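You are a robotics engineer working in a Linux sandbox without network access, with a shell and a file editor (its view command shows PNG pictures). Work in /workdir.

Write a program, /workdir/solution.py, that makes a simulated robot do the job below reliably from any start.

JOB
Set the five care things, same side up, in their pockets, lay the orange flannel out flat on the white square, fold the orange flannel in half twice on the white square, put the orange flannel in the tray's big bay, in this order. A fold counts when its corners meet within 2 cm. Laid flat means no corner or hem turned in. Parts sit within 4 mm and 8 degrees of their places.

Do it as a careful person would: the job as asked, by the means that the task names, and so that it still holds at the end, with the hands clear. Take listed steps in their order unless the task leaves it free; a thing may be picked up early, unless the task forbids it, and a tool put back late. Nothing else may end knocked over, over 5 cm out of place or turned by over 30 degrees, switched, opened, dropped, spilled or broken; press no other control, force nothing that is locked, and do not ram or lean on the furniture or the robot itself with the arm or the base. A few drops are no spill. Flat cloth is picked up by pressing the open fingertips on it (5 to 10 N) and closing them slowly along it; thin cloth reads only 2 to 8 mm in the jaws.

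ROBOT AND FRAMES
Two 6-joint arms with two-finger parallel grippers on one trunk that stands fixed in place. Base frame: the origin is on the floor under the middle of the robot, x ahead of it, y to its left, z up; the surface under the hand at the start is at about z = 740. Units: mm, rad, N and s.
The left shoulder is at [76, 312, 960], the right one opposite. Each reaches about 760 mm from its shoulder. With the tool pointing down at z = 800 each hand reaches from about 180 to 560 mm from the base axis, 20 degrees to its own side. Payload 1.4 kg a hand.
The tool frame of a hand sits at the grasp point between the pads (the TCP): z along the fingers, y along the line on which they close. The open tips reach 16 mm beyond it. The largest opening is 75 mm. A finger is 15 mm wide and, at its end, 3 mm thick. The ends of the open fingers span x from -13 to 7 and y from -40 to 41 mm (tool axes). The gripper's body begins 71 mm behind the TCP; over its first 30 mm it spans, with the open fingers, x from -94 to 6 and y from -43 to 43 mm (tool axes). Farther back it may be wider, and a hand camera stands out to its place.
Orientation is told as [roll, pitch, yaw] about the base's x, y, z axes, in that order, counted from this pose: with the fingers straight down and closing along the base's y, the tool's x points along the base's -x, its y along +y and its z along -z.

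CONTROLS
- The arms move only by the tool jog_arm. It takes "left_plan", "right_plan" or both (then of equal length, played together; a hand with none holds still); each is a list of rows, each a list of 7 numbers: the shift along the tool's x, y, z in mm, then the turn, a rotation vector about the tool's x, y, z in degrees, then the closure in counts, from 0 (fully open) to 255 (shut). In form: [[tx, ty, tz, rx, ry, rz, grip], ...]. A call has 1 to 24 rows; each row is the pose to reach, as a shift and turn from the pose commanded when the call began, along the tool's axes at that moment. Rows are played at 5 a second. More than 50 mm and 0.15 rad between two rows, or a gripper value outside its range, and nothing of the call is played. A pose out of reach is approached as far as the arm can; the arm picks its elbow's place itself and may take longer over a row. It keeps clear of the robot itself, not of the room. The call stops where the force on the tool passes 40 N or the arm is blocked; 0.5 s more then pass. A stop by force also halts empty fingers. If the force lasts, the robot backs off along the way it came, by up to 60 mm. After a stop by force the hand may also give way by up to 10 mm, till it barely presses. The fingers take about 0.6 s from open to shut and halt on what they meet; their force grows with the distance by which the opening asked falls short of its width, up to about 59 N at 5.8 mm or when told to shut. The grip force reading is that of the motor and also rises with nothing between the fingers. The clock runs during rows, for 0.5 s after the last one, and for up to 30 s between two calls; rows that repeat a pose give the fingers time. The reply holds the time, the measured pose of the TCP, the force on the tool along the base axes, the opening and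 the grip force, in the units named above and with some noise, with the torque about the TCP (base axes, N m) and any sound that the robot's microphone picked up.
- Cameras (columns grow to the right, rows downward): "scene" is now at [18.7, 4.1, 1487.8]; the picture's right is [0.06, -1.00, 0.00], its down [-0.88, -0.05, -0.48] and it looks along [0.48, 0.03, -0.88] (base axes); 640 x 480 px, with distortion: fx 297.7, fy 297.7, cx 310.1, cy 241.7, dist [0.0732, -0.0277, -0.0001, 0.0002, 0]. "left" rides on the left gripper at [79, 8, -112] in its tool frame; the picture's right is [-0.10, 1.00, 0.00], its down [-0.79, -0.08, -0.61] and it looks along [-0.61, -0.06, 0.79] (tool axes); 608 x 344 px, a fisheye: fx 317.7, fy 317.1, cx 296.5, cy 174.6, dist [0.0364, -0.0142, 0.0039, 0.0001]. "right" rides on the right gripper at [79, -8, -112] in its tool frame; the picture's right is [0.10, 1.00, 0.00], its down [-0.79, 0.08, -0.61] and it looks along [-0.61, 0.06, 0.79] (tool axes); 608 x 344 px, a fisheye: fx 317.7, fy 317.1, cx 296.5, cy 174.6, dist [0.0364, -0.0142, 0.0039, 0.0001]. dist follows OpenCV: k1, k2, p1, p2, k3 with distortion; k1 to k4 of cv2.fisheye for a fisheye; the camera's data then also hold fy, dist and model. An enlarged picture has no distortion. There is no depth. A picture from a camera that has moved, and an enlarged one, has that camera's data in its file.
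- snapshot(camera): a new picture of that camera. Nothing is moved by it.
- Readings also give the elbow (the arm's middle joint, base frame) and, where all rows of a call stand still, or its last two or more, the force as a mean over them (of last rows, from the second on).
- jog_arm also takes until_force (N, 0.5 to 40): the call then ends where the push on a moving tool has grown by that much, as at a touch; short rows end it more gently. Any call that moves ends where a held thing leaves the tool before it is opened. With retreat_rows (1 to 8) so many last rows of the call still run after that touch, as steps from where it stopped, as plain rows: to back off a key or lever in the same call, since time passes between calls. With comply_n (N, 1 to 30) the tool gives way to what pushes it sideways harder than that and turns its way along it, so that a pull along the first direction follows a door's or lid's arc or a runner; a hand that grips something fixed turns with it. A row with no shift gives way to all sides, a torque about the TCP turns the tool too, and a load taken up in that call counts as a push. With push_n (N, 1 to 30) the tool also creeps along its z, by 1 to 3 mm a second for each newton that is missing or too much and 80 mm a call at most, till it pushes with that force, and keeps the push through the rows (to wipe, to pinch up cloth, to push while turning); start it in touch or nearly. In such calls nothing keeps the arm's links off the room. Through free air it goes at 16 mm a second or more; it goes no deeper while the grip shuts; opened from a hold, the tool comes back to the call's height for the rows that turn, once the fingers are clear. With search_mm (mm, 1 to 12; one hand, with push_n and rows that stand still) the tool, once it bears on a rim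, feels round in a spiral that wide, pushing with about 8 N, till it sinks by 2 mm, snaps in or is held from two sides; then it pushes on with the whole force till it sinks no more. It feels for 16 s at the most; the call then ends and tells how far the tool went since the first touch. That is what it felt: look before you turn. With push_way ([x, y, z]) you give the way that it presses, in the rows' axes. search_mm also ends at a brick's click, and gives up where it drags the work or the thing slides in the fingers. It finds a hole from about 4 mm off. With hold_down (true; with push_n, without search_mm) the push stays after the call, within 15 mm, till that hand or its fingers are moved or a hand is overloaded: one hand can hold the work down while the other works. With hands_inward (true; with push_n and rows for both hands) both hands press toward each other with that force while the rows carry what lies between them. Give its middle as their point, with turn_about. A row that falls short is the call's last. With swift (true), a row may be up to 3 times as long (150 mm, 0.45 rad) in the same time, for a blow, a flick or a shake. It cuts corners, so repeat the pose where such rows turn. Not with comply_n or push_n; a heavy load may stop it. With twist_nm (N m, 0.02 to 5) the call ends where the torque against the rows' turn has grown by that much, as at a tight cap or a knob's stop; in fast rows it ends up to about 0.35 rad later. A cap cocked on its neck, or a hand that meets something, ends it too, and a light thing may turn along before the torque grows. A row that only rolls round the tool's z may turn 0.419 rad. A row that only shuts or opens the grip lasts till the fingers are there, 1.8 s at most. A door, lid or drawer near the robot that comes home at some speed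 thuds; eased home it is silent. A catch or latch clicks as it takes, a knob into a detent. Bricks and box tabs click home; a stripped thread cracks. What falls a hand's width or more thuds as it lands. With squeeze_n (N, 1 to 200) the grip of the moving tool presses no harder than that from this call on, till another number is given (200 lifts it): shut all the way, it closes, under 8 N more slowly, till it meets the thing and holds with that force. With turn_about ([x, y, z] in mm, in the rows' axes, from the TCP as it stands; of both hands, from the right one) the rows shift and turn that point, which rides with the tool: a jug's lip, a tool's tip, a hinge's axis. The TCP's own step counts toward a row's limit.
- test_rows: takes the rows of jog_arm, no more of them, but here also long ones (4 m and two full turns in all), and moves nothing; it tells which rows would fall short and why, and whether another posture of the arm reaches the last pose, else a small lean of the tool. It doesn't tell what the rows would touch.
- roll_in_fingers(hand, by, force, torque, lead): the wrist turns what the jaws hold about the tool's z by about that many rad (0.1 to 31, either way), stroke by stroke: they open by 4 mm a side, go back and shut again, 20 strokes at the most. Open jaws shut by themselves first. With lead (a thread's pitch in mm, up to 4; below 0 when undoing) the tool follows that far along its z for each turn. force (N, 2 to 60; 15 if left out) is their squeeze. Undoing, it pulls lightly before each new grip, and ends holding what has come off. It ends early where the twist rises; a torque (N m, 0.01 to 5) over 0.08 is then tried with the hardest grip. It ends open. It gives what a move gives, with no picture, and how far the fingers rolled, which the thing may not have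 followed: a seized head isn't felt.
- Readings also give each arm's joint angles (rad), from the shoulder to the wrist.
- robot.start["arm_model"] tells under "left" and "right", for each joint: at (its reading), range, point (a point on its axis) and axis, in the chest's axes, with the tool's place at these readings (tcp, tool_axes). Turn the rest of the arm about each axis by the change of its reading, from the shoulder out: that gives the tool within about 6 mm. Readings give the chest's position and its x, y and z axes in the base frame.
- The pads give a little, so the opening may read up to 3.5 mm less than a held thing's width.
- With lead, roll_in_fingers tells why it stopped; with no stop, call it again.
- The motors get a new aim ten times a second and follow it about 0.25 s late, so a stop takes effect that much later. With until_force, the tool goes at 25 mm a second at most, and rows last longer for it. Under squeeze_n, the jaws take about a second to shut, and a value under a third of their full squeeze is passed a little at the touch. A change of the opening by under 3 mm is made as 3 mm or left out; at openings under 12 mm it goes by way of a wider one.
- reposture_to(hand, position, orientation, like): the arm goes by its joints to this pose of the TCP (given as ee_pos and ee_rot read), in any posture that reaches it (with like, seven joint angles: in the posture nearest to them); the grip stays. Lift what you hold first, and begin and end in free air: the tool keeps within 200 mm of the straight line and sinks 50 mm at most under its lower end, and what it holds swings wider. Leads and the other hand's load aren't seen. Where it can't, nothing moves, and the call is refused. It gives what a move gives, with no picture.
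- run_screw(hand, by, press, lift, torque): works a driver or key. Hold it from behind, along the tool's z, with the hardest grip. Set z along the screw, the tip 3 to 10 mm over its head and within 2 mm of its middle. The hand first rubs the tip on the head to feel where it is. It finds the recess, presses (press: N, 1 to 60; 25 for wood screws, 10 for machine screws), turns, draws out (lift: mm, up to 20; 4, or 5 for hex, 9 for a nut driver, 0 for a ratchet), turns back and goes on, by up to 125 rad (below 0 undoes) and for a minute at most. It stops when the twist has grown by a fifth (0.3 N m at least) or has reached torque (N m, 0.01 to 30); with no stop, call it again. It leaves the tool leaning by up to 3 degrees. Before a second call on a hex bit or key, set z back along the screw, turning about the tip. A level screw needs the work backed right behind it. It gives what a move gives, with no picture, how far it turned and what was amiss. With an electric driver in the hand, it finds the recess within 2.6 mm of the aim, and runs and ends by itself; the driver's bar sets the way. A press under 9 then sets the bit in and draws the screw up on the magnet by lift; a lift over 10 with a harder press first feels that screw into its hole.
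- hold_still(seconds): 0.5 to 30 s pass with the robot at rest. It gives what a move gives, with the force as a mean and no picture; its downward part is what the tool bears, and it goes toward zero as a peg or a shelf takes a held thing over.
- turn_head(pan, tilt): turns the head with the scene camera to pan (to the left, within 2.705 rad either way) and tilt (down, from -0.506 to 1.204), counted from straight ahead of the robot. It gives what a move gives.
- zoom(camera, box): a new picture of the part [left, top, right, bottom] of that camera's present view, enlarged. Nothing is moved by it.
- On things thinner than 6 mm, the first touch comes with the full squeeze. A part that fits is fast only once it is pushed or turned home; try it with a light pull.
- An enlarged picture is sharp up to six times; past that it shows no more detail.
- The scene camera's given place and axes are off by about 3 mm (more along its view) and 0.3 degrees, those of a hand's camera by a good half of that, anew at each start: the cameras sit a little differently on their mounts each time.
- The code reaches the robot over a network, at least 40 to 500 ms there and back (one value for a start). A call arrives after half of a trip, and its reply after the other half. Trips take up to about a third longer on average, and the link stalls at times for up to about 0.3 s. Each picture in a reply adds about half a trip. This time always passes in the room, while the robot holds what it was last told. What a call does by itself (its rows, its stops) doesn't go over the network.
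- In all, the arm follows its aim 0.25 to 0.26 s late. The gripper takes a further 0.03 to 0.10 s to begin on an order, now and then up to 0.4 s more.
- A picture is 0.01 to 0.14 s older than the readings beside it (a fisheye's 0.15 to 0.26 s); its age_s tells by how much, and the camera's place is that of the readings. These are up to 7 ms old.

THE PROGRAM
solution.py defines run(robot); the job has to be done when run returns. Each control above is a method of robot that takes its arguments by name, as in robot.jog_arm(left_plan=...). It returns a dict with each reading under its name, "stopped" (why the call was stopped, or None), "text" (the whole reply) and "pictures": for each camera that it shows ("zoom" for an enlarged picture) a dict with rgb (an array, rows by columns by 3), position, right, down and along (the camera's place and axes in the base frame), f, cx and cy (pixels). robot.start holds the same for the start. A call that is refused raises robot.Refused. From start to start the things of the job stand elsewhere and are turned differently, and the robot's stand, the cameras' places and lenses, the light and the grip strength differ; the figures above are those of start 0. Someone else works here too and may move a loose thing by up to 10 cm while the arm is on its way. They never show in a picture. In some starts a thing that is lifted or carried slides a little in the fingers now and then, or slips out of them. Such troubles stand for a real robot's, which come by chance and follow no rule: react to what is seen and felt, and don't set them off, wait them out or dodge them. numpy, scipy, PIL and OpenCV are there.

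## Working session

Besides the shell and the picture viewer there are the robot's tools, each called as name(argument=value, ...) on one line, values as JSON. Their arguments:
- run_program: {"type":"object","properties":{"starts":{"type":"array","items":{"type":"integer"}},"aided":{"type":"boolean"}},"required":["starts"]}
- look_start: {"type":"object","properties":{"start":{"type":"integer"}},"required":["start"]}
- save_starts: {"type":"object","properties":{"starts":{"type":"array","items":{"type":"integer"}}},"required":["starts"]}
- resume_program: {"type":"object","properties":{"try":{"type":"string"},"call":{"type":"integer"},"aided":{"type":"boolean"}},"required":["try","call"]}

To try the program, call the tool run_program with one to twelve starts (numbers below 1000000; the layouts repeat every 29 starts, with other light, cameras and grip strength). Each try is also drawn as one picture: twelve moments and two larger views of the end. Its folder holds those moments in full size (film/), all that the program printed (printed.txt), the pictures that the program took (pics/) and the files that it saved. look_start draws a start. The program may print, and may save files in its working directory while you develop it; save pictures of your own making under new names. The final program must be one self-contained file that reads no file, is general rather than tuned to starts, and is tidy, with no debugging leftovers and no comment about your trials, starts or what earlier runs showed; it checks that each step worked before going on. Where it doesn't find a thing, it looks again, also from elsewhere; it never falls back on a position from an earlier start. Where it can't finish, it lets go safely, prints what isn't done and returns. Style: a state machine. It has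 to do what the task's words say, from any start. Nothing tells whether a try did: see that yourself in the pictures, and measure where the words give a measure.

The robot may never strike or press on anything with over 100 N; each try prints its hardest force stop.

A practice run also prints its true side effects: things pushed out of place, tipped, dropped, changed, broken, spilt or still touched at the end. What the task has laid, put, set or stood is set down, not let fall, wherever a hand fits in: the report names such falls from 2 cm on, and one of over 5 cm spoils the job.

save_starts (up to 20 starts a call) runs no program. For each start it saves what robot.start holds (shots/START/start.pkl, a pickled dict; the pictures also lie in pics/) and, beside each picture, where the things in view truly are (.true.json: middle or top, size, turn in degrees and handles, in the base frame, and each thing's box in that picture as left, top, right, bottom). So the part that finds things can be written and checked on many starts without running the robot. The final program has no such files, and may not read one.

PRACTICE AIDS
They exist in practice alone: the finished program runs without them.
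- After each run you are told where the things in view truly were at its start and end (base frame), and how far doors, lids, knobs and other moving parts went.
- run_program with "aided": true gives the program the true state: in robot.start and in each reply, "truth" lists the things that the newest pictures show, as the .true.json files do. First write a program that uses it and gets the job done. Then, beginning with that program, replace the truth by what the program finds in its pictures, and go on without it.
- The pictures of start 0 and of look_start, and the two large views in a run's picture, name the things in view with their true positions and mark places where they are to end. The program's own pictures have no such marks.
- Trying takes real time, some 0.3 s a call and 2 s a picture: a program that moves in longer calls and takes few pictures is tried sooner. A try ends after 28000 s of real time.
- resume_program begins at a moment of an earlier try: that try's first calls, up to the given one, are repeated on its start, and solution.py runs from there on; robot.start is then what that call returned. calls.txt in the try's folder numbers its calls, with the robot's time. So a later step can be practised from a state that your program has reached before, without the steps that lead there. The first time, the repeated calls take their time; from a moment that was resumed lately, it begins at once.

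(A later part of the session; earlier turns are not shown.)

```bash
cd /workdir; cat src/m_folder.py; cat src/k_flannel.py
```

```text
class ClothWork:
    """What all steps with the flannel have in common."""

    def __init__(self, hands, head):
        self.hands, self.head, self.table = hands, head, hands.table
        self.left, self.right = hands.arms
        square = self.table.square
        yaw, middle = wrap(yaw_of(square), math.pi / 2), square[:3, 3]
        self.place = flat_pose(*(middle[:2] + np.clip([380, 130] - middle[:2], -14, 14)), yaw)

    def look(self):
        """The flannel from above."""
        rough = Flannel(self.head.overview(), 4.0)
        low, high = rough.outline.min(0) - 25, rough.outline.max(0) + 25
        flannel = Flannel(self.head.close_up([level([x, y]) for x in (low[0], high[0]) for y in (low[1], high[1])]))
        note('flannel', flannel.corners[:, :2].round(), [round(flannel.slack(p)) for p in ([0,1],[1,2],[2,3],[3,0],[0,2],[1,3])], round(flannel.area ** 0.5), true_cloth())  #D
        return flannel

    def clear(self, arm, tool):
        return hand_is_clear(self.table, arm, tool)

    def overhang(self, flannel):
        """How far the flannel sticks out of the square."""
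        return np.abs(apply(inverse(self.table.square), flannel.corners)[:, :2]).max() - SQUARE_OUTER / 2

    def carry(self, stations, step, rest):
        """Take the held flannel through the stations, each a pose for every hand that holds it."""
        stopped = self.hands.together({arm: [station[arm] for station in stations] for arm in stations[0]}, step, rest)
        for arm in stations[0]:
            if not 1.0 < arm.opening < 12:
                raise Trouble(f"the flannel is not in the {arm.side} hand")
        if stopped:
            raise Trouble(stopped)

    def make_up_lag(self, station):
        """Make up for what the hands have stayed behind the last station."""
        misses = {arm: apply(tool, TIP) - arm.tip for arm, tool in station.items()}
        note('held', *misses.values())  #D
        play(self.hands.link, {arm: ([arm.within_limits(shifted(arm.aim, miss * s)) for s in (0.5, 1, 1, 1)], None)
                               for arm, miss in misses.items()})

    def let_go(self, *arms):
        """Open the jaws without pressing the lower finger down, and draw the fingers out along themselves."""
        steps = ((8, 4, 0), (14, 8, 0), (20, 11, 0), (22, 13, 0), (22, 13, 0), (22, 12, 7), (22, 10, 14), (22, 8, 22), (22, 8, 32), (22, 20, 42))
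        for _ in range(3):
            plans = {arm: ([arm.within_limits(shifted(arm.aim, UP * rise - arm.aim[:3, 2] * back)) for _, rise, back in steps],
                           [counts(max(gap, arm.opening)) for gap, _, _ in steps]) for arm in arms}
            if not play(self.hands.link, plans):
                break

    def give_up(self):
        """Set down whatever the hands hold and take them away."""
        holding = [arm for arm in self.hands.arms if arm.grip > 250 and arm.opening > 1.0]
        drops = {arm: max(0.0, min(arm.tip[2] - TABLE - 14, self.table.clearance(apply(arm.tool, hand_points(5)), "cloth") - 10))
                 for arm in holding}
        if holding:
            play(self.hands.link, {arm: ([arm.within_limits(shifted(arm.aim, -UP * drop * s)) for s in np.linspace(0.1, 1, 10)], None)
                                   for arm, drop in drops.items()})
        low = [arm for arm in self.hands.arms if arm.tip[2] < TABLE + 40 or arm in holding]
        if low:
            self.let_go(*low)

    def stroke(self, arm, start, end, other=None):
        """The plainest way to draw the flannel from one point to another with the fingertips, clear of the other
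        hand's stroke; None if there is none."""
        options = itertools.product((0, 0.4, -0.4, 0.9, -0.9, 1.4, -1.4), np.arange(-0.3, 0.8, 0.1))
        for roll, tilt in sorted(options, key=lambda option: abs(option[0]) / 3 + abs(option[1])):
            yaw = arm.bearing((start + end) / 2) + roll
            if all(self.clear(arm, fingertips(point, height, yaw, tilt)) for point in (start, end) for height in (0, 50)):
                drag = Drag(arm, fingertips(start, 0, yaw, tilt), end - start, 5.0)
                if other is None or min(hands_apart(shifted(drag.tool, drag.shift * s), shifted(other.tool, other.shift * s))
                                        for s in (0, 1)) > 50:
                    return drag
        return None

    def swings(self, arm, points, turn):
        """The ways in which a hand can draw the flannel through the points while it turns with it, the plainest first."""
        shares = np.linspace(-0.5, 0.5, len(points))
        options = itertools.product(np.arange(-1.0, 1.1, 0.25), np.arange(0, 0.85, 0.1))
        for roll, tilt in sorted(options, key=lambda option: abs(option[0]) / 4 + option[1]):
            yaws = arm.bearing(points.mean(0)) + roll + 0.8 * turn * shares
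            tools = [fingertips(point, 0, yaw, tilt) for point, yaw in zip(points, yaws)]
            if all(self.clear(arm, tool) for tool in [*tools, shifted(tools[0], UP * 50), shifted(tools[-1], UP * 50)]):
                yield tools

    def swing_plan(self, holds, middle, place, turn, stretch):
        """For each hand the poses that turn the flannel, held at two points, and take its middle to the place; or None."""
        ways = []
        for arm, hold in zip(self.hands.arms, holds):
            points = [middle + (place - middle) * s + rot_z(turn * s) @ (hold - middle + unit(hold - middle) * stretch * s)
                      for s in np.linspace(0, 1, 6)]
            ways.append([(rank, tools, np.array([arm_line(arm, tool) for tool in tools]))
                         for rank, tools in enumerate(self.swings(arm, np.array(points), turn))])
        for (i, first, one), (k, second, other) in sorted(itertools.product(*ways), key=lambda pair: pair[0][0] + pair[1][0]):
            if np.linalg.norm(one[:, None] - other[:, :, None], axis=-1).min() > 98 and min(map(hands_apart, first, second)) > 42:
                note('swing', i, k, first[0][2, 2], second[0][2, 2], place)  #D
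                return {self.left: first, self.right: second}
        return None

    def swing(self, holds, middle, places, turn, stretch):
        """Press on the flannel with the fingertips of both hands and draw it round, to the first place that they reach."""
        ways = next(filter(None, (self.swing_plan(holds, middle, place, turn, stretch) for place in places)), None)
        if ways is None:
            raise Trouble("the flannel is out of reach")
        self.left.grip = self.right.grip = counts(5)
        self.draw_along(ways, 5)

    def draw_along(self, ways, force):
        """Press the fingertips on the flannel and take them through these poses."""
        push = self.hands.press({arm: way[0] for arm, way in ways.items()}, force, 12)
        self.hands.together({arm: [shifted(tool, UP * (arm.tip[2] - TABLE)) for tool in way[1:]] for arm, way in ways.items()}, 8, 3, **push)
        self.hands.lift_off(ways, 55)


class Spreader(ClothWork):
    """Lays the flannel out flat on the square."""

    def on_its_place(self, flannel, spare):
        """Whether it lies fairly straight and well on the square, give or take some spare."""
        return (self.overhang(flannel) < spare - 3 and np.linalg.norm(flannel.middle - self.place[:3, 3]) < 24 + spare
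                and abs(flannel.turn - yaw_of(self.place)) < 0.12 + spare / 200)

    def strokes(self, starts, ends):
        """Strokes of the right and the left hand, to be made together; None if they can't be."""
        first = self.stroke(self.right, starts[0], ends[0])
        second = first and self.stroke(self.left, starts[1], ends[1], first)
        return second and [first, second]

    def draw_to_place(self, flannel):
        """Draw a corner at either side toward its place on the square: those that have to lead."""
        starts = flannel.corners - flannel.outward * 24
        ends = apply(self.place, Flannel.CORNERS * (Flannel.SIDE - 24 * math.sqrt(2)))
        need = ((ends - starts) * flannel.outward).sum(1)
        right, left = need[:2].argmax(), 2 + need[2:].argmax()
        drags = self.strokes(starts[[right, left]], ends[[right, left]])
        single = drags or self.stroke(self.right, starts[right], ends[right]) or self.stroke(self.left, starts[left], ends[left])
        note('spread', right, left, drags is not None)  #D
        if not single:
            raise Trouble("the flannel is out of reach")
        self.hands.draw(drags or [single], 4)

    def stretch(self, flannel):
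        """Draw apart the two corners between which there is most slack."""
        corners = flannel.corners
        for pair in sorted(([0, 2], [1, 3], [0, 1], [3, 2], [0, 3], [1, 2]), key=flannel.slack, reverse=True):
            starts = (corners - flannel.outward * 18)[pair]
            way = unit(corners[pair[1]] - corners[pair[0]]) * (flannel.slack(pair) + 13)
            for share in (0.5, 0.1, 0.9):
                drags = self.strokes(starts, starts + np.outer([-share, 1 - share], way))
                if drags:
                    note('stretch', pair, flannel.slack(pair), share)  #D
                    return self.hands.draw(drags, 4)
        raise Trouble("the flannel is out of reach")


class FirstFold(ClothWork):
    """Lifts the flannel by both ends of its middle line and lays it down doubled, the crease toward the robot."""

    PINCH_FORCE, HANG = 10, 145.0
    TOW = ((175, 122), (145, 105), (118, 93), (90, 78), (60, 57), (30, 32), (0, 6))

    def __init__(self, hands, head):
        super().__init__(hands, head)
        middle = self.table.square[:3, 3]
        self.crease = level([np.clip(330, middle[0] - 120, middle[0]), self.place[1, 3]])
        self.floor = {arm: 0.0 for arm in hands.arms}

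    def pinch(self, tools):
        """Press the open fingertips on the flannel at these poses, close them together and lift a little."""
        for arm, tool in tools.items():
            self.hands.press({arm: tool}, self.PINCH_FORCE)
            self.floor[arm] = arm.tip[2] - TABLE
        for _ in range(4):
            rows = 1 + int(max(arm.opening - 7 for arm in tools) / 3.8)
            grips = {arm: list(np.linspace(counts(arm.opening), counts(7), max(1, rows) + 1)[1:]) for arm in tools}
            stopped = play(self.hands.link, {arm: ([arm.aim] * len(grips[arm]), grips[arm]) for arm in tools}, squeeze_n=200)
            note('pinched', *[arm.opening for arm in tools], stopped)  #D
            if not stopped:
                break
            for arm in tools:
                arm.play([arm.aim] * 4, [counts(arm.opening)] * 4, push_n=self.PINCH_FORCE, push_way=arm.down())
        for arm in tools:
            arm.shut()
        self.hands.lift_off(tools, 25)

    def unpinch(self, *arms):
        """Set the ridge down again and smooth it out by opening the fingers on it."""
        self.hands.together({arm: [shifted(arm.tool, UP * (TABLE + self.floor[arm] + 2 - arm.tip[2]))] for arm in arms}, 8, 1)
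        for arm in arms:
            arm.play([arm.aim] * 5, push_n=self.PINCH_FORCE, push_way=arm.down())
        play(self.hands.link, {arm: ([arm.aim] * 12, list(np.linspace(255, counts(60), 12))) for arm in arms})
        self.hands.lift_off(arms, 55)

    def side_corners(self, arm, near, far):
        """Where the hand's camera sees the two corners at its side of the flannel; None for one that doesn't show."""
        flannel, along = Flannel(arm.picture()), unit(far - near)
        seen = [flannel.corner(corner, sense * along + across(along) * arm.sign, 36) for corner, sense in ((near, -1), (far, 1))]
        note('corners', arm.side, [c is not None and (c - k)[:2].round(1).tolist() for c, k in zip(seen, (near, far))])  #D
        return seen

    def unevenness(self, arm, near, far):
        """By how much the flannel's halves differ in length at the hand that has pinched it up."""
        way = unit(far - near)
        seen = self.side_corners(arm, near + way * 22, far - way * 22)
        lengths = [104.0 if corner is None else abs((corner - arm.tip) @ way) for corner in seen]
        note('uneven', lengths[1] - lengths[0], lengths, arm.opening)  #D
        return abs(lengths[1] - lengths[0])

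    def holding(self, arm, point, height, yaw, tilt, lean=0.0):
        """A hand's pose on the ridge. It leans as told, or by more if its reach demands that."""
        tools = [fingertips(point, height + self.floor[arm], yaw, tilt, lean + math.copysign(more, lean))
                 for more in np.arange(0, 0.6, 0.04)]
        return next((tool for tool in tools if arm.comfortable(tool)), tools[0])

    def double(self, tilts, yaw):
        """Lift the pinched ridge till the halves hang together, and tow them down so that it becomes the crease.
        tilts: each hand's at the first and at the last; the hands head along the ridge."""
        tips = np.array([level(arm.tip) for arm in tilts])
        middle, span = tips.mean(0), np.linalg.norm(tips[0] - tips[1]) * 1.025
        crease, trailing, last_yaw = self.crease, self.place[:3, 0], yaw_of(self.place) + math.pi / 2
        top = crease + trailing * self.TOW[0][0]

        def station(point, height, share, lean):
            heading = yaw + (last_yaw - yaw) * share
            return {arm: self.holding(arm, point + toward(heading) * arm.sign * span / 2, height, heading,
                                      first + (last - first) * share, -lean) for arm, (first, last) in tilts.items()}

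        self.carry([station(middle, self.HANG, 0, 0)], 14, 1)
        note('hang', *[arm.opening for arm in tilts])  #D
        self.carry([station(middle + (top - middle) * s, self.HANG, s, 0.25 * s) for s in np.linspace(0.2, 1, 5)], 14, 4)
        self.carry([station(crease + trailing * run, height, 1, 0.55 - 0.3 * run / self.TOW[0][0]) for run, height in self.TOW], 10, 2)
        for _ in range(3):
            if not play(self.hands.link, {arm: ([arm.aim] * 6, [counts(gap) for gap in (8, 15, 22, 30, 30, 30)]) for arm in tilts}):
                break
        self.hands.together({arm: [shifted(arm.tool, UP * 52 - trailing * 20)] for arm in tilts}, 10)

    def fold(self, flannel, gape, tolerance):
        left, right, corners = self.left, self.right, flannel.corners
        yaw = angle_of(corners[2:].sum(0) - corners[:2].sum(0))
        sides = {right: corners[[0, 1]], left: corners[[3, 2]]}
        insets = {right: toward(yaw) * 15, left: toward(yaw) * -19}
        end = sides[right].mean(0) + insets[right]
        tilts = {right: (right.least_tilt([end, level(end, 135)], yaw, least=0.25) or 0.6, 0.25), left: (-0.1, 0.0)}

        def tools(height):
            return {arm: fingertips(sides[arm].mean(0) + insets[arm], height, yaw, tilts[arm][0]) for arm in sides}

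        left.grip = right.grip = counts(gape)
        self.hands.travel(tools(55), 4)
        for arm in sides:
            near, far = self.side_corners(arm, *sides[arm])
            if near is None or far is None:
                raise Trouble("the flannel is not where it was")
            sides[arm] = np.array([near, far])
        self.pinch(tools(0))
        if any(not 1.0 < arm.opening < 3.6 or self.unevenness(arm, *sides[arm]) > tolerance for arm in sides):
            self.unpinch(left, right)
            raise Trouble("the flannel was not pinched up evenly")
        self.double(tilts, angle_of(left.tip - right.tip))
def level(point, height=0.0):
    return np.array([point[0], point[1], TABLE + height])


def toward(angle):
    return rot_z(angle)[:, 0]


def angle_of(way):
    return math.atan2(way[1], way[0])


def across(way):
    """The level direction to the left of this one."""
    return np.cross(UP, way)


def enclosed(polygons):
    following = np.roll(polygons, -1, -2)
    return 0.5 * (polygons[..., 0] * following[..., 1] - polygons[..., 1] * following[..., 0]).sum(-1)


class Flannel:
    """The flannel as one picture shows it.

    outline: its edge, laid on the table, and pixels: where that shows;
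    corners: the four that span most of it, near right, far right, far left and near left."""

    SIDE = 252.0
    CORNERS = np.array([[-1, -1, 0], [1, -1, 0], [1, 1, 0], [-1, 1, 0]]) / 2

    def __init__(self, view, height=1.5):
        self.view, mask = view, cloth_mask(view)
        contours = cv2.findContours(cv2.morphologyEx(mask, cv2.MORPH_OPEN, np.ones((3, 3))), cv2.RETR_EXTERNAL, cv2.CHAIN_APPROX_NONE)[0]
        contours = sorted((c[:, 0].astype(float) for c in contours if len(c) > 50), key=len, reverse=True)
        if not contours:
            raise Missing("the flannel is not to be seen")
        colours = tints(view)
        grey = np.uint8((colours[..., 1] < -0.13) & (colours[..., 2] < 0) & (mask == 0)) * 255
        hidden = cv2.morphologyEx(grey, cv2.MORPH_OPEN, np.ones((7, 7))) | getattr(view, "hidden", 0)
        pixels = np.vstack(contours)
        self.seen = view.inside(pixels, 3) & (sample(cv2.dilate(hidden, np.ones((9, 9))), pixels) == 0)
        self.points = view.on_plane(pixels, TABLE + height) - UP * height
        self.outline, self.pixels = self.points[:len(contours[0])], contours[0]
        self.area = abs(enclosed(self.outline))
        self.corners = self.widest_corners()
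        self.middle = self.corners.mean(0)

    def widest_corners(self):
        hull = cv2.approxPolyDP(cv2.convexHull(np.float32(self.outline[:, :2])), 0.8, True)[:, 0].astype(float)
        if len(hull) < 4:
            raise Missing("the flannel is not to be seen")
        quads = hull[np.array(list(itertools.combinations(range(len(hull)), 4)))]
        quad = quads[np.abs(enclosed(quads)).argmax()]
        quad = quad if enclosed(quad) > 0 else quad[::-1]
        quad = max((np.roll(quad, i, 0) for i in range(4)), key=lambda q: (q * self.CORNERS[:, :2]).sum())
        return np.array([level(corner) for corner in quad])

    def corner(self, near, outward, reach=30.0):
        """The corner near a point that sticks out in the given direction; None if it doesn't show."""
        close = np.linalg.norm(self.points - near, axis=1) < reach
        best = np.where(close, self.points @ outward, -np.inf).argmax()
        found = close[best] and self.seen[best] and np.linalg.norm(self.points[best] - near) < reach - 3
        return self.points[best] if found else None

    def reach_from(self, point, way):
        """Where a line from the point along the way meets the outline."""
        offsets = self.outline - point
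        near = np.abs(offsets @ across(way)) < 8
        if not near.any():
            raise Trouble("the flannel is not where it was")
        return point + way * (offsets[near] @ way).max()

    @property
    def outward(self):
        """For each corner, the way in which it points."""
        corners = self.corners
        return np.array([unit(unit(corners[i] - corners[i - 1]) + unit(corners[i] - corners[i - 3])) for i in range(4)])

    @property
    def along(self):
        """The way from its near side to its far side."""
        return unit(self.corners[1:3].sum(0) - self.corners[[0, 3]].sum(0))

    @property
    def turn(self):
        offsets = self.corners - self.middle
        return math.atan2(np.cross(self.CORNERS, offsets)[:, 2].sum(), (self.CORNERS * offsets).sum())

    def slack(self, pair):
        """By how much two corners lie nearer to each other than those of the flat flannel."""
        return np.linalg.norm(np.diff(self.CORNERS[pair], axis=0)) * self.SIDE - np.linalg.norm(np.diff(self.corners[pair], axis=0))

    def is_flat(self, slack):
        """Whether it lies spread out, short of its full size by no more than the slack."""
        pairs = itertools.combinations(range(4), 2)
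        return max(self.slack(list(pair)) for pair in pairs) < slack and self.area > (self.SIDE - slack) ** 2

    def is_folded(self, times):
        """Whether it has the size of the flannel folded in half so many times, with the corners on each other."""
        sides = np.linalg.norm(self.corners - np.roll(self.corners, 1, 0), axis=1)
        sides = np.sort(sides) / self.SIDE * [2, 2, times, times]
        return 0.72 < sides.min() and sides.max() < 1.17
```

```bash
cd /workdir; ls; ls -d */*153* 2>/dev/null; cat dev/hp.py; cat dev/r.sh; cat dev/c3.py; cat dev/t32.py; cat dev/log0.py; cat dev/main.py
```

```text
__pycache__
_all.py
dev
pics
runs
shots
solution.py
src
start0
v
runs/153_start100
import sys,glob,pickle,os,cv2,numpy as np
# hp.py run first last [cam]: crops of all hand pictures between calls
run,a,b=sys.argv[1],int(sys.argv[2]),int(sys.argv[3]); cam=(sys.argv[4:] or ['right'])[0]; d=sorted(glob.glob(f'/workdir/runs/{run}*/'))[0]
st,LOG,_=pickle.load(open(d+'log.pkl','rb'))
fs=[f for f in sorted(glob.glob(d+'pics/*.png'),key=lambda f:int(os.path.basename(f).split('_')[0])) if not os.path.basename(f).startswith('000_')]
calls=[i for i,(nm,k,r) in enumerate(LOG,1) for c in (r.get('pictures') or {})]; fs=fs[len(fs)-len(calls):]; ims=[]
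for c,f in zip(calls,fs):
    if a<=c<=b and cam in f:
        im=np.clip(255*(cv2.resize(cv2.imread(f)[50:215,140:360],(400,300),interpolation=cv2.INTER_CUBIC)/255.)**.7,0,255).astype(np.uint8); cv2.putText(im,str(c),(4,16),0,.6,(0,255,255),2); ims.append(im)
n=4
while len(ims)%n: ims.append(ims[0]*0)
cv2.imwrite('/workdir/v/o.png',np.vstack([np.hstack(ims[i:i+n]) for i in range(0,len(ims),n)]))
#!/bin/bash
cd /workdir; date; dev/m.sh 'STATE (sp|fold|stow|check|fin|rec|stop|look_)|TROUBLE|STUCK|flannel|opening|uneven|flaps|held|towed|out of|Error|beneath|shut|REFUSED|DRAG' $1 | cut -c1-150
python3 - $1 <<'P'
import sys,glob,pickle
d=glob.glob(f'/workdir/runs/{sys.argv[1]}*/')[0]; st,LOG,_=pickle.load(open(d+'log.pkl','rb'))
N=open(d+'notes.txt').read().split('\n'); import re
cs=[int(re.match(r'\[(\d+)',l)[1]) for l in N if re.search(r'\] flannel \[',l)]
cs=[c for c in cs if LOG[c-1][0]=='zoom'][-12:]
import os; os.system(f'python3 dev/pp.py {sys.argv[1]} 4 450 '+' '.join(f'{c}:f' for c in cs))
P
@guarded
def run(robot):
    j=job_at(robot,'148_start128/ck_fold_again.pkl'); FILM.extend([1,1,1]); STOP.append('look')
    j.run(j.examine)
from t30 import *
import time
for run,ck,c0,c in (('148_start128','148_start128/ck_stow.pkl',392,403),('141_start3','141_start3/ck_spin.pkl',412,426),('141_start22','141_start22/ck_spin.pkl',414,425),
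        ('148_start128','148_start128/ck_stow.pkl',436,440),('148_start128','148_start128/ck_stow.pkl',490,494)):
    j,goto,LG=load(run,ck); a=j.hands.right; goto(c0); s=Scoop(a,angle_of(a.tool[:3,2])); s.place=level(s.tip); goto(c); print(s.leaves_layer(),NOTES[-1])
for run,ck,cl,c in (('148_start128','148_start128/ck_stow.pkl',382,386),('148_start128','148_start128/ck_stow.pkl',426,430),('148_start128','148_start128/ck_stow.pkl',454,458),('148_start128','148_start128/ck_stow.pkl',480,484)):
    j,goto,LG=load(run,ck); a=j.hands.right; goto(c); s=Scoop(a,angle_of(a.tool[:3,2])); s.floor=5.36; out=-across(s.way)*(1 if c==386 else -1)
    s.opening_in(level(j.hands.left.tip)-s.way*25+out*5); print(NOTES[-1])
j,goto,LG=load('148_start128','148_start128/ck_fold_again.pkl'); f=SecondFold(j.hands,j.head)
f.draw_along=lambda ways,force: print([ (a.side,np.round(w[-1][:3,3]),np.round(w[-1][:3,2],2)) for a,w in ways.items()])
class F: SIDE=252
for mx,my,yaw in ((375,94,0),(375,134,0),(375,166,0.05),(375,166,-0.1),(395,130,0.1),(360,94,-.1)):
    F.corners=np.array([level([mx,my])+rot_z(yaw)@[x,y,0] for x,y in((-62,-126),(62,-126),(62,126),(-62,126))]); F.middle=F.corners.mean(0)
    t=time.time(); f.turn_strip(F); print(NOTES[-1],time.time()-t)
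import pickle, io
LOG=[]; NOTES=[]
_call=Link.call
def _logged(self,name,**k):
    r=_call(self,name,**k)
    rec={a:b for a,b in r.items() if a!='pictures'}
    if r.get('pictures'):
        rec['pictures']={c:{a:b for a,b in p.items() if a!='rgb'} for c,p in r['pictures'].items()}
    LOG.append((name,k,rec))
    return r
Link.call=_logged
def note(*a):
    NOTES.append(f'[{len(LOG)}] '+' '.join(str(np.round(x,2).tolist()) if isinstance(x,(np.ndarray,np.floating,float)) else str(x) for x in a))
def dump(robot,extra=None):
    open('notes.txt','w').write('\n'.join(NOTES)+'\n')
    pickle.dump(({a:b for a,b in robot.start.items() if a!='pictures'},LOG,extra),open('log.pkl','wb'))
def guarded(body):
    def run(robot):
        try: body(robot)
        except Exception:
            import traceback; note(traceback.format_exc()); print('EXC')
        finally: dump(robot)
    return run
def truth_of(r,name):
    return [t for t in r['truth'] if name in t['name']]
def last_truth():
    for n,k,r in LOG[::-1]:
        if r.get('truth') and r.get('pictures'): return r['truth']
def true_miss(p):
    t=last_truth()
    if not t: return ''
    key=p.kind.name.split()[-1]; tray=[x for x in t if 'care tray' in x['name']]
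    c=[x for x in t if key in x['name'] and 'goal' not in x['name']]
    if not c or not tray: return 'no truth'
    T=flat_pose(*tray[0]['centre'][:2],math.radians(tray[0]['yaw']))
    m=min((apply(inverse(T),x['centre'])-[*p.leg.pocket,POCKET_FLOOR+p.kind.height/2] for x in c),key=np.linalg.norm)
    return 'TRUE '+str(m.round(1))
def true_cloth():
    t=last_truth(); c=[x for x in t or [] if 'orange' in x['name'] and 'own_corners' in x]
    if not c: return ''
    C=np.array(c[0]['own_corners']); g=lambda i,j:(C[j]-C[i])[:2].round().astype(int).tolist()
    if np.linalg.norm(C[0]-C[2])<90: return f'TRUE2 max {max(np.linalg.norm(a-b) for a in C for b in C):.0f} rel {g(0,1)} {g(0,2)} {g(0,3)} at {C[0].round().tolist()}'
    if np.linalg.norm(C[0]-C[1])<70: return f'TRUE1 gaps {g(0,1)} {g(3,2)} at {C[[0,3]].round().tolist()}'
    return 'TRUE '+str(C[:,:2].round().astype(int).tolist())
JOB=[]; BASE=[0]
def checkpoint(name):
    job=JOB[0]; robot=job.link.robot; job.link.robot=None
    import sys,types
    class P(pickle.Pickler):
        def persistent_id(s,o):
            if isinstance(o,Kind): return ('kind',KINDS.index(o.upright),o.upright.lying.index(o) if o is not o.upright else -1)
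        def reducer_override(s,o):
            if type(o).__name__ in globals() and globals()[type(o).__name__] is type(o) and hasattr(o,'__dict__') and type(o).__name__!='Rotation':
                return (types.SimpleNamespace,(),{**o.__dict__,'_cls':type(o).__name__})
            return NotImplemented
    P(open(f'ck_{name}.pkl','wb')).dump(job); job.link.robot=robot; note('checkpoint',name,BASE[0]+len(LOG))
def resume(robot,path):
    import types
    class U(pickle.Unpickler):
        def persistent_load(s,p): return KINDS[p[1]] if p[2]<0 else KINDS[p[1]].lying[p[2]]
        def find_class(s,m,n): return Box if n=='SimpleNamespace' else super().find_class(m,n)
    class Box:
        def __setstate__(s,d): d=dict(d); c=globals().get(d.pop('_cls')); s.__dict__.update(d); c and setattr(s,'__class__',c)
    job=U(open(path,'rb')).load(); job.link.robot=robot; JOB[:]=[job]; return job
def snap(p,r=110):
    JOB[0].head.close_up([level(p)+[x,y,0] for x in (-r*.75,r*.75) for y in (-r,r)]); note('snap',true_cloth())
def variant(first):
    import glob,os
    return int(os.path.basename(sorted(glob.glob('/workdir/runs/*'))[-1])[:3])-first
def own():
    JOB[0].head.overview()
    return np.array([x for x in last_truth() if 'orange' in x['name'] and 'own_corners' in x][0]['own_corners'])
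def tipshot(arm,r=40):
    arm.picture()
def let_go(self):
    L=self.left; L.set_opening(24,4,2); L.move(shifted(L.tool,[-22,0,6]),shifted(L.tool,[-25,0,50]),step=8); self.hands.park()
FILM=[]
def resume_any(robot,pattern):
    import glob
    p=np.array(list(robot.start['pictures'].values())[0]['position']); best=None
    for path in glob.glob('/workdir/runs/'+pattern):
        j=resume(robot,path); d=np.linalg.norm((inverse(j.head.error)@j.head.wide.T)[:3,3]-p)
        if best is None or d<best[0]: best=(d,path)
    note('resumed',best[1][14:],best[0]); return resume(robot,best[1])
def peek(arm,p,r=80):
    v=arm.picture(); u=v.project(np.array(p)[None])[0]; u=np.clip(u,[r,r],[608-r,344-r])
    JOB[0].link.call('zoom',camera=arm.side,box=[int(u[0]-r),int(u[1]-r),int(u[0]+r),int(u[1]+r)])
def wall(arm,p,along,name,r=60):
    v=arm.picture(); u=v.project(np.array(p)[None]+UP*8)[0]; u=np.clip(u,[r,r],[608-r,344-r])
    z=View(JOB[0].link.call('zoom',camera=arm.side,box=[int(u[0]-r),int(u[1]-r),int(u[0]+r),int(u[1]+r)])['pictures']['zoom'])
    z.T=v.T@inverse(v.read@v.mount)@z.T
    G=p+np.arange(-36,36,.25)[None,:,None]*along+np.arange(26,-10,-.25)[:,None,None]*UP
    im=np.ascontiguousarray(from_above(z,z.rgb,G)); im[104,::20]=255; im[100:108,::40]=255; im[::4,144]=255
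    cv2.imwrite(f'w_{name}.png',im[...,::-1])
def truly():
    t=[x for x in last_truth() or [] if 'orange' in x['name'] and 'own_corners' in x]
    return np.array(t[0]['own_corners']) if t else np.zeros((4,3))
SEEN=set(); STOP=[]
class Halt(Exception): pass
def stage(job,state):
    n=state.__name__
    if n in ('spread','fold_once','fold_again','spin','stow') and n not in SEEN:
        SEEN.add(n); JOB[:]=[job]; keep=(job.retry,job.flannel,job.step); job.retry=job.flannel=job.step=None
        checkpoint(n); job.retry,job.flannel,job.step=keep
    if n in STOP: raise Halt(n)
def job_at(robot,pattern):
    j=resume_any(robot,pattern); j.retry=j.examine; return j
run=guarded(run)
```

```bash
cd /workdir; python3 dev/hp.py 153 350 490; d=$(ls -d */153_*); grep -n -A200 'STATE fold_again' $d/printed.txt | cut -c1-330 | head -150
```

```text
(no output)
```

```bash
cd /workdir; grep -n -A200 'STATE fold_again' runs/153_start100/notes.txt | cut -c1-300 | head -130
```

```text
297:[326] STATE fold_again 771.2
298-[326] checkpoint fold_again 326
299-[326] swing 3 6 -1.0 -0.96 [392.0, 134.4, 740.0]
300-[330] pressed None (array([ 1.13131938,  0.47892179, -4.70764323]), array([-0.7 , -0.02,  0.89])) (array([-1.78008616,  1.54987631,  4.39309202]), array([-0.66, -2.16,  4.94]))
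301-[331] pressed None (array([ 1.18258185,  0.18609813, -5.40923452]), array([-0.44,  0.16,  6.87])) (array([-0.35023982,  0.34023941,  4.39321316]), array([-1.61, -2.02,  6.22]))
302-[334] STATE examine 805.1
303-[341] flannel [[269.0, 80.0], [524.0, 75.0], [533.0, 197.0], [281.0, 205.0]] [-3, 130, 0, 127, 68, 81] 178 
304:[341] STATE fold_again 819.3
305-[344] sight left [-1.28, -2.91, 3.75] [-0.08, -0.14, 0.22] 0.72 500
306-[346] pressed None (array([-0.89549575,  0.67749063, -0.89205974]), array([-0.47,  0.22,  1.17]))
307-[347] pressed None (array([-0.63599444, -0.77140546, -0.96798222]), array([-2.97,  1.08,  4.06]))
308-[347] borne [-2.97, 1.08, 4.06] [0.05, -0.04, 0.1]
309-[348] borne [-1.0, 0.9, 6.6] [0.01, -0.12, 0.08]
310-[349] borne [-2.0, 1.6, 6.7] [0.02, -0.19, 0.07]
311-[350] borne [-3.0, 2.1, 9.9] [0.01, -0.22, 0.1]
312-[351] borne [-2.8, 2.6, 13.4] [0.0, -0.3, 0.08]
313-[353] gathered 47.7 [483.5, 97.55, 736.25] [3.4, 2.1, 11.8] None
314-[356] pressed None (array([-2.58977898,  0.49749228,  1.31209942]), array([-2.95, -2.23,  3.51]))
315-[357] opening -13.0 14.09 [-14.0, -14.0, -14.0, -14.0, 16.0, 15.0, 14.0, 13.0, 12.5, 12.5, 13.5, 13.0, 12.5, 9.5, 4.0, 1.5, -0.5, -2.0, -3.5] 18.83
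316-[358] slid None 1.48 -2.57 2.63 [-3.88, -6.36, 5.56]
317-[359] slid None 1.48 -12.34 3.39 [-6.86, -15.6, 6.47]
318-[359] borne [1.79, 7.18, 14.35] [-0.51, 0.14, 0.31]
319-[360] gathered 60.3 [482.16, 105.33, 736.5] [-1.1, 7.1, 18.4] None
320-[361] slid None 1.48 -16.22 -0.67 [-6.08, -18.12, 6.61]
321-[364] slid None 1.48 3.03 0.33 [-3.49, -2.68, 3.78]
322-[366] shut right 0.0 42.1 None
323-[366] TROUBLE the flannel's hems were not caught
324-[366] STATE recover 875.6
325-[367] STATE examine 878.5
326-[373] flannel [[277.0, 76.0], [527.0, 76.0], [533.0, 199.0], [283.0, 202.0]] [2, 128, 3, 126, 72, 82] 178 
327:[373] STATE fold_again 892.1
328-[376] sight left [-0.62, -2.24, 2.72] [-0.01, -0.11, 0.1] 0.68 477
329-[378] pressed None (array([-0.63550181, -0.52892004, -0.15579477]), array([-0.62,  0.16,  2.  ]))
330-[378] borne [-0.62, 0.16, 2.0] [0.08, -0.1, 0.06]
331-[379] borne [-2.9, 1.6, 8.1] [0.01, -0.16, 0.11]
332-[380] borne [-1.8, 1.8, 9.4] [0.01, -0.17, 0.06]
333-[381] borne [-4.2, 2.7, 13.0] [0.01, -0.27, 0.06]
334-[382] borne [-4.0, 2.7, 14.9] [0.02, -0.34, 0.13]
335-[384] gathered 48.2 [480.77, 97.89, 736.78] [-0.9, 2.3, 13.2] None
336-[387] pressed None (array([-1.67962053,  0.48868875,  1.34108289]), array([-3.54, -3.46,  3.83]))
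337-[388] opening 6.0 18.91 [-14.0, -14.0, -14.0, -14.0, -14.0, 19.5, 18.5, 18.0, 18.5, 17.5, 18.0, 19.5, 17.5, 7.5, 4.0, 1.5, -0.5, -2.5, -4.0] 16.62
338-[389] slid None 1.46 1.9 -1.36 [-3.19, -3.43, 4.38]
339-[390] slid None 1.46 0.62 -1.27 [-3.32, -3.09, 2.41]
340-[390] borne [-0.59, 3.38, 14.03] [-0.18, 0.12, 0.08]
341-[391] borne [0.8, 1.6, 14.0] [-0.11, 0.18, 0.05]
342-[392] borne [-0.1, 2.1, 16.0] [-0.03, 0.1, 0.01]
343-[393] borne [0.8, 0.9, 15.4] [-0.04, 0.06, 0.03]
344-[394] borne [0.5, 0.7, 16.1] [-0.04, 0.1, 0.04]
345-[396] gathered 59.9 [482.55, 98.75, 735.87] [-4.7, 2.8, 22.0] None
346-[397] slid None 1.46 -0.61 -1.43 [-2.43, -4.93, 3.83]
347-[400] slid None 1.46 0.52 3.82 [-4.54, -2.37, 2.62]
348-[402] shut right 2.3 51.7 None
349-[404] beneath 0.59 2.3
350-[405] TROUBLE one of the flannel's hems was missed
351-[405] STATE recover 958.2
352-[407] STATE examine 964.1
353-[413] flannel [[279.0, 76.0], [533.0, 77.0], [537.0, 199.0], [288.0, 201.0]] [-2, 131, 3, 127, 70, 83] 177 
354:[413] STATE fold_again 977.6
355-[416] sight left [-0.06, 0.66, 3.02] [0.09, -0.2, 0.41] 0.7 431
356-[418] pressed None (array([-0.17154294, -0.02131934,  0.13527832]), array([-0.72,  0.64,  1.77]))
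357-[419] pressed None (array([ 0.08519491, -0.34559583,  0.22425346]), array([-1.4 ,  1.38,  4.68]))
358-[419] borne [-1.4, 1.38, 4.68] [0.04, -0.12, 0.05]
359-[420] borne [-2.0, 0.6, 6.5] [0.03, -0.14, 0.03]
360-[421] borne [-1.4, 1.7, 8.3] [0.03, -0.18, 0.1]
361-[422] borne [-2.5, 2.0, 13.7] [-0.03, -0.3, 0.1]
362-[423] borne [-3.4, 3.0, 14.8] [0.0, -0.31, 0.09]
363-[425] gathered 49.3 [492.53, 102.91, 737.06] [0.8, 3.5, 13.8] None
364-[428] pressed None (array([-2.80113206,  0.01561138,  1.39506502]), array([-2.91, -2.76,  3.64]))
365-[429] opening 6.0 22.77 [-14.0, -14.0, -14.0, -14.0, -14.0, -14.0, 22.0, 19.0, 19.5, 20.5, 23.0, 24.0, 19.0, 13.0, 6.5, 3.0, 0.0, -2.5, -5.0] 14.62
366-[430] slid None 1.57 -2.23 2.2 [-4.8, -8.23, 9.25]
367-[431] slid None 1.57 -1.09 1.27 [-4.84, -6.94, 7.75]
368-[431] borne [1.55, 2.0, 12.98] [-0.03, 0.38, -0.08]
369-[432] borne [1.6, 1.5, 16.6] [-0.04, 0.37, -0.03]
370-[433] borne [1.4, 1.8, 16.9] [-0.05, 0.37, -0.05]
371-[434] borne [-0.1, 1.9, 17.9] [-0.02, 0.36, -0.06]
372-[435] borne [0.9, 2.6, 19.3] [-0.02, 0.34, -0.09]
373-[437] gathered 60.1 [493.77, 103.9, 735.19] [-6.2, 3.4, 22.1] None
374-[438] slid None 1.57 -1.3 1.22 [-3.16, -3.13, 1.81]
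375-[441] slid None 1.57 -1.6 7.01 [-4.86, -2.85, 3.38]
376-[443] shut right 2.5 47.5 None
377-[445] beneath 0.76 2.5
378-[446] TROUBLE one of the flannel's hems was missed
379-[446] STATE recover 1046.3
380-[448] STATE examine 1052.2
381-[454] flannel [[281.0, 75.0], [530.0, 78.0], [545.0, 196.0], [292.0, 199.0]] [3, 132, -1, 128, 66, 89] 177 
382:[454] STATE fold_again 1065.7
383-[457] sight left [-0.69, -0.58, 2.71] [0.14, -0.18, 0.17] 0.72 432
384-[459] pressed None (array([-0.14813434, -1.27559171,  0.20078972]), array([-1.45,  0.34,  2.36]))
385-[459] borne [-1.45, 0.34, 2.36] [0.06, -0.14, 0.05]
386-[460] borne [-2.2, 2.5, 9.6] [0.05, -0.21, 0.11]
387-[461] borne [-3.1, 2.5, 13.2] [0.01, -0.27, 0.08]
388-[462] borne [-3.4, 2.6, 13.7] [0.02, -0.33, 0.08]
389-[463] borne [-5.2, 3.5, 17.4] [0.02, -0.46, 0.12]
390-[465] gathered 49.0 [492.41, 102.2, 736.93] [2.7, 2.5, 17.8] None
391-[468] pressed None (array([-2.48656722,  0.57126209,  1.25371321]), array([-2.2 , -2.25,  3.4 ]))
392-[469] opening 10.0 19.95 [-14.0, -14.0, -14.0, -14.0, -14.0, -14.0, -14.0, 19.5, 19.5, 19.0, 19.0, 19.5, 20.0, 18.0, 8.5, 4.5, 1.5, -1.5, -4.0] 13.05
393-[470] slid None 1.27 -1.41 -0.3 [-5.64, -9.75, 10.25]
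394-[471] slid None 1.27 -0.01 -0.68 [-4.22, -7.07, 7.34]
395-[471] borne [1.89, 2.7, 16.56] [-0.06, 0.42, -0.08]
396-[472] borne [1.5, 2.4, 18.3] [-0.07, 0.46, -0.04]
397-[473] borne [2.0, 1.4, 18.9] [-0.05, 0.45, -0.04]
398-[474] borne [1.6, 1.8, 20.1] [-0.01, 0.49, -0.06]
399-[475] borne [0.4, 2.4, 21.3] [-0.06, 0.46, -0.09]
400-[477] gathered 59.8 [493.37, 102.55, 734.74] [-4.9, 5.2, 26.5] None
401-[478] slid None 1.27 0.64 -0.49 [-2.13, -1.94, 1.12]
402-[481] slid None 1.27 0.47 4.85 [-5.19, -3.31, 3.76]
403-[483] shut right 2.3 55.9 None
404-[485] beneath 0.32 2.3
405-[486] TROUBLE one of the flannel's hems was missed
406-[486] STATE recover 1132.3
407-[488] STATE examine 1138.3
408-[494] flannel [[289.0, 71.0], [537.0, 86.0], [548.0, 206.0], [294.0, 195.0]] [3, 132, -2, 128, 64, 90] 178 
409:[494] STATE fold_again 1152.0
410-[494] TROUBLE the flannel is out of reach
411-[494] STATE recover 1152.0
412-[494] STATE examine 1152.0
413-[496] flannel [[289.0, 71.0], [537.0, 86.0], [549.0, 205.0], [294.0, 195.0]] [3, 132, -3, 128, 64, 90] 178 
414:[496] STATE fold_again 1152.0
415-[496] TROUBLE the flannel is out of reach
416-[496] STATE recover 1152.0
417-[496] STATE examine 1152.0
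418-[498] flannel [[289.0, 71.0], [537.0, 86.0], [548.0, 206.0], [295.0, 195.0]] [3, 132, -2, 128, 64, 90] 178 
419:[498] STATE fold_again 1152.0
420-[498] TROUBLE the flannel is out of reach
421-[498] STATE recover 1152.0
422-[498] STATE examine 1152.0
423-[500] flannel [[289.0, 71.0], [537.0, 86.0], [548.0, 206.0], [294.0, 196.0]] [3, 132, -2, 127, 64, 90] 179 
424:[500] STATE fold_again 1152.0
425-[500] TROUBLE the flannel is out of reach
426-[500] STATE recover 1152.0
```

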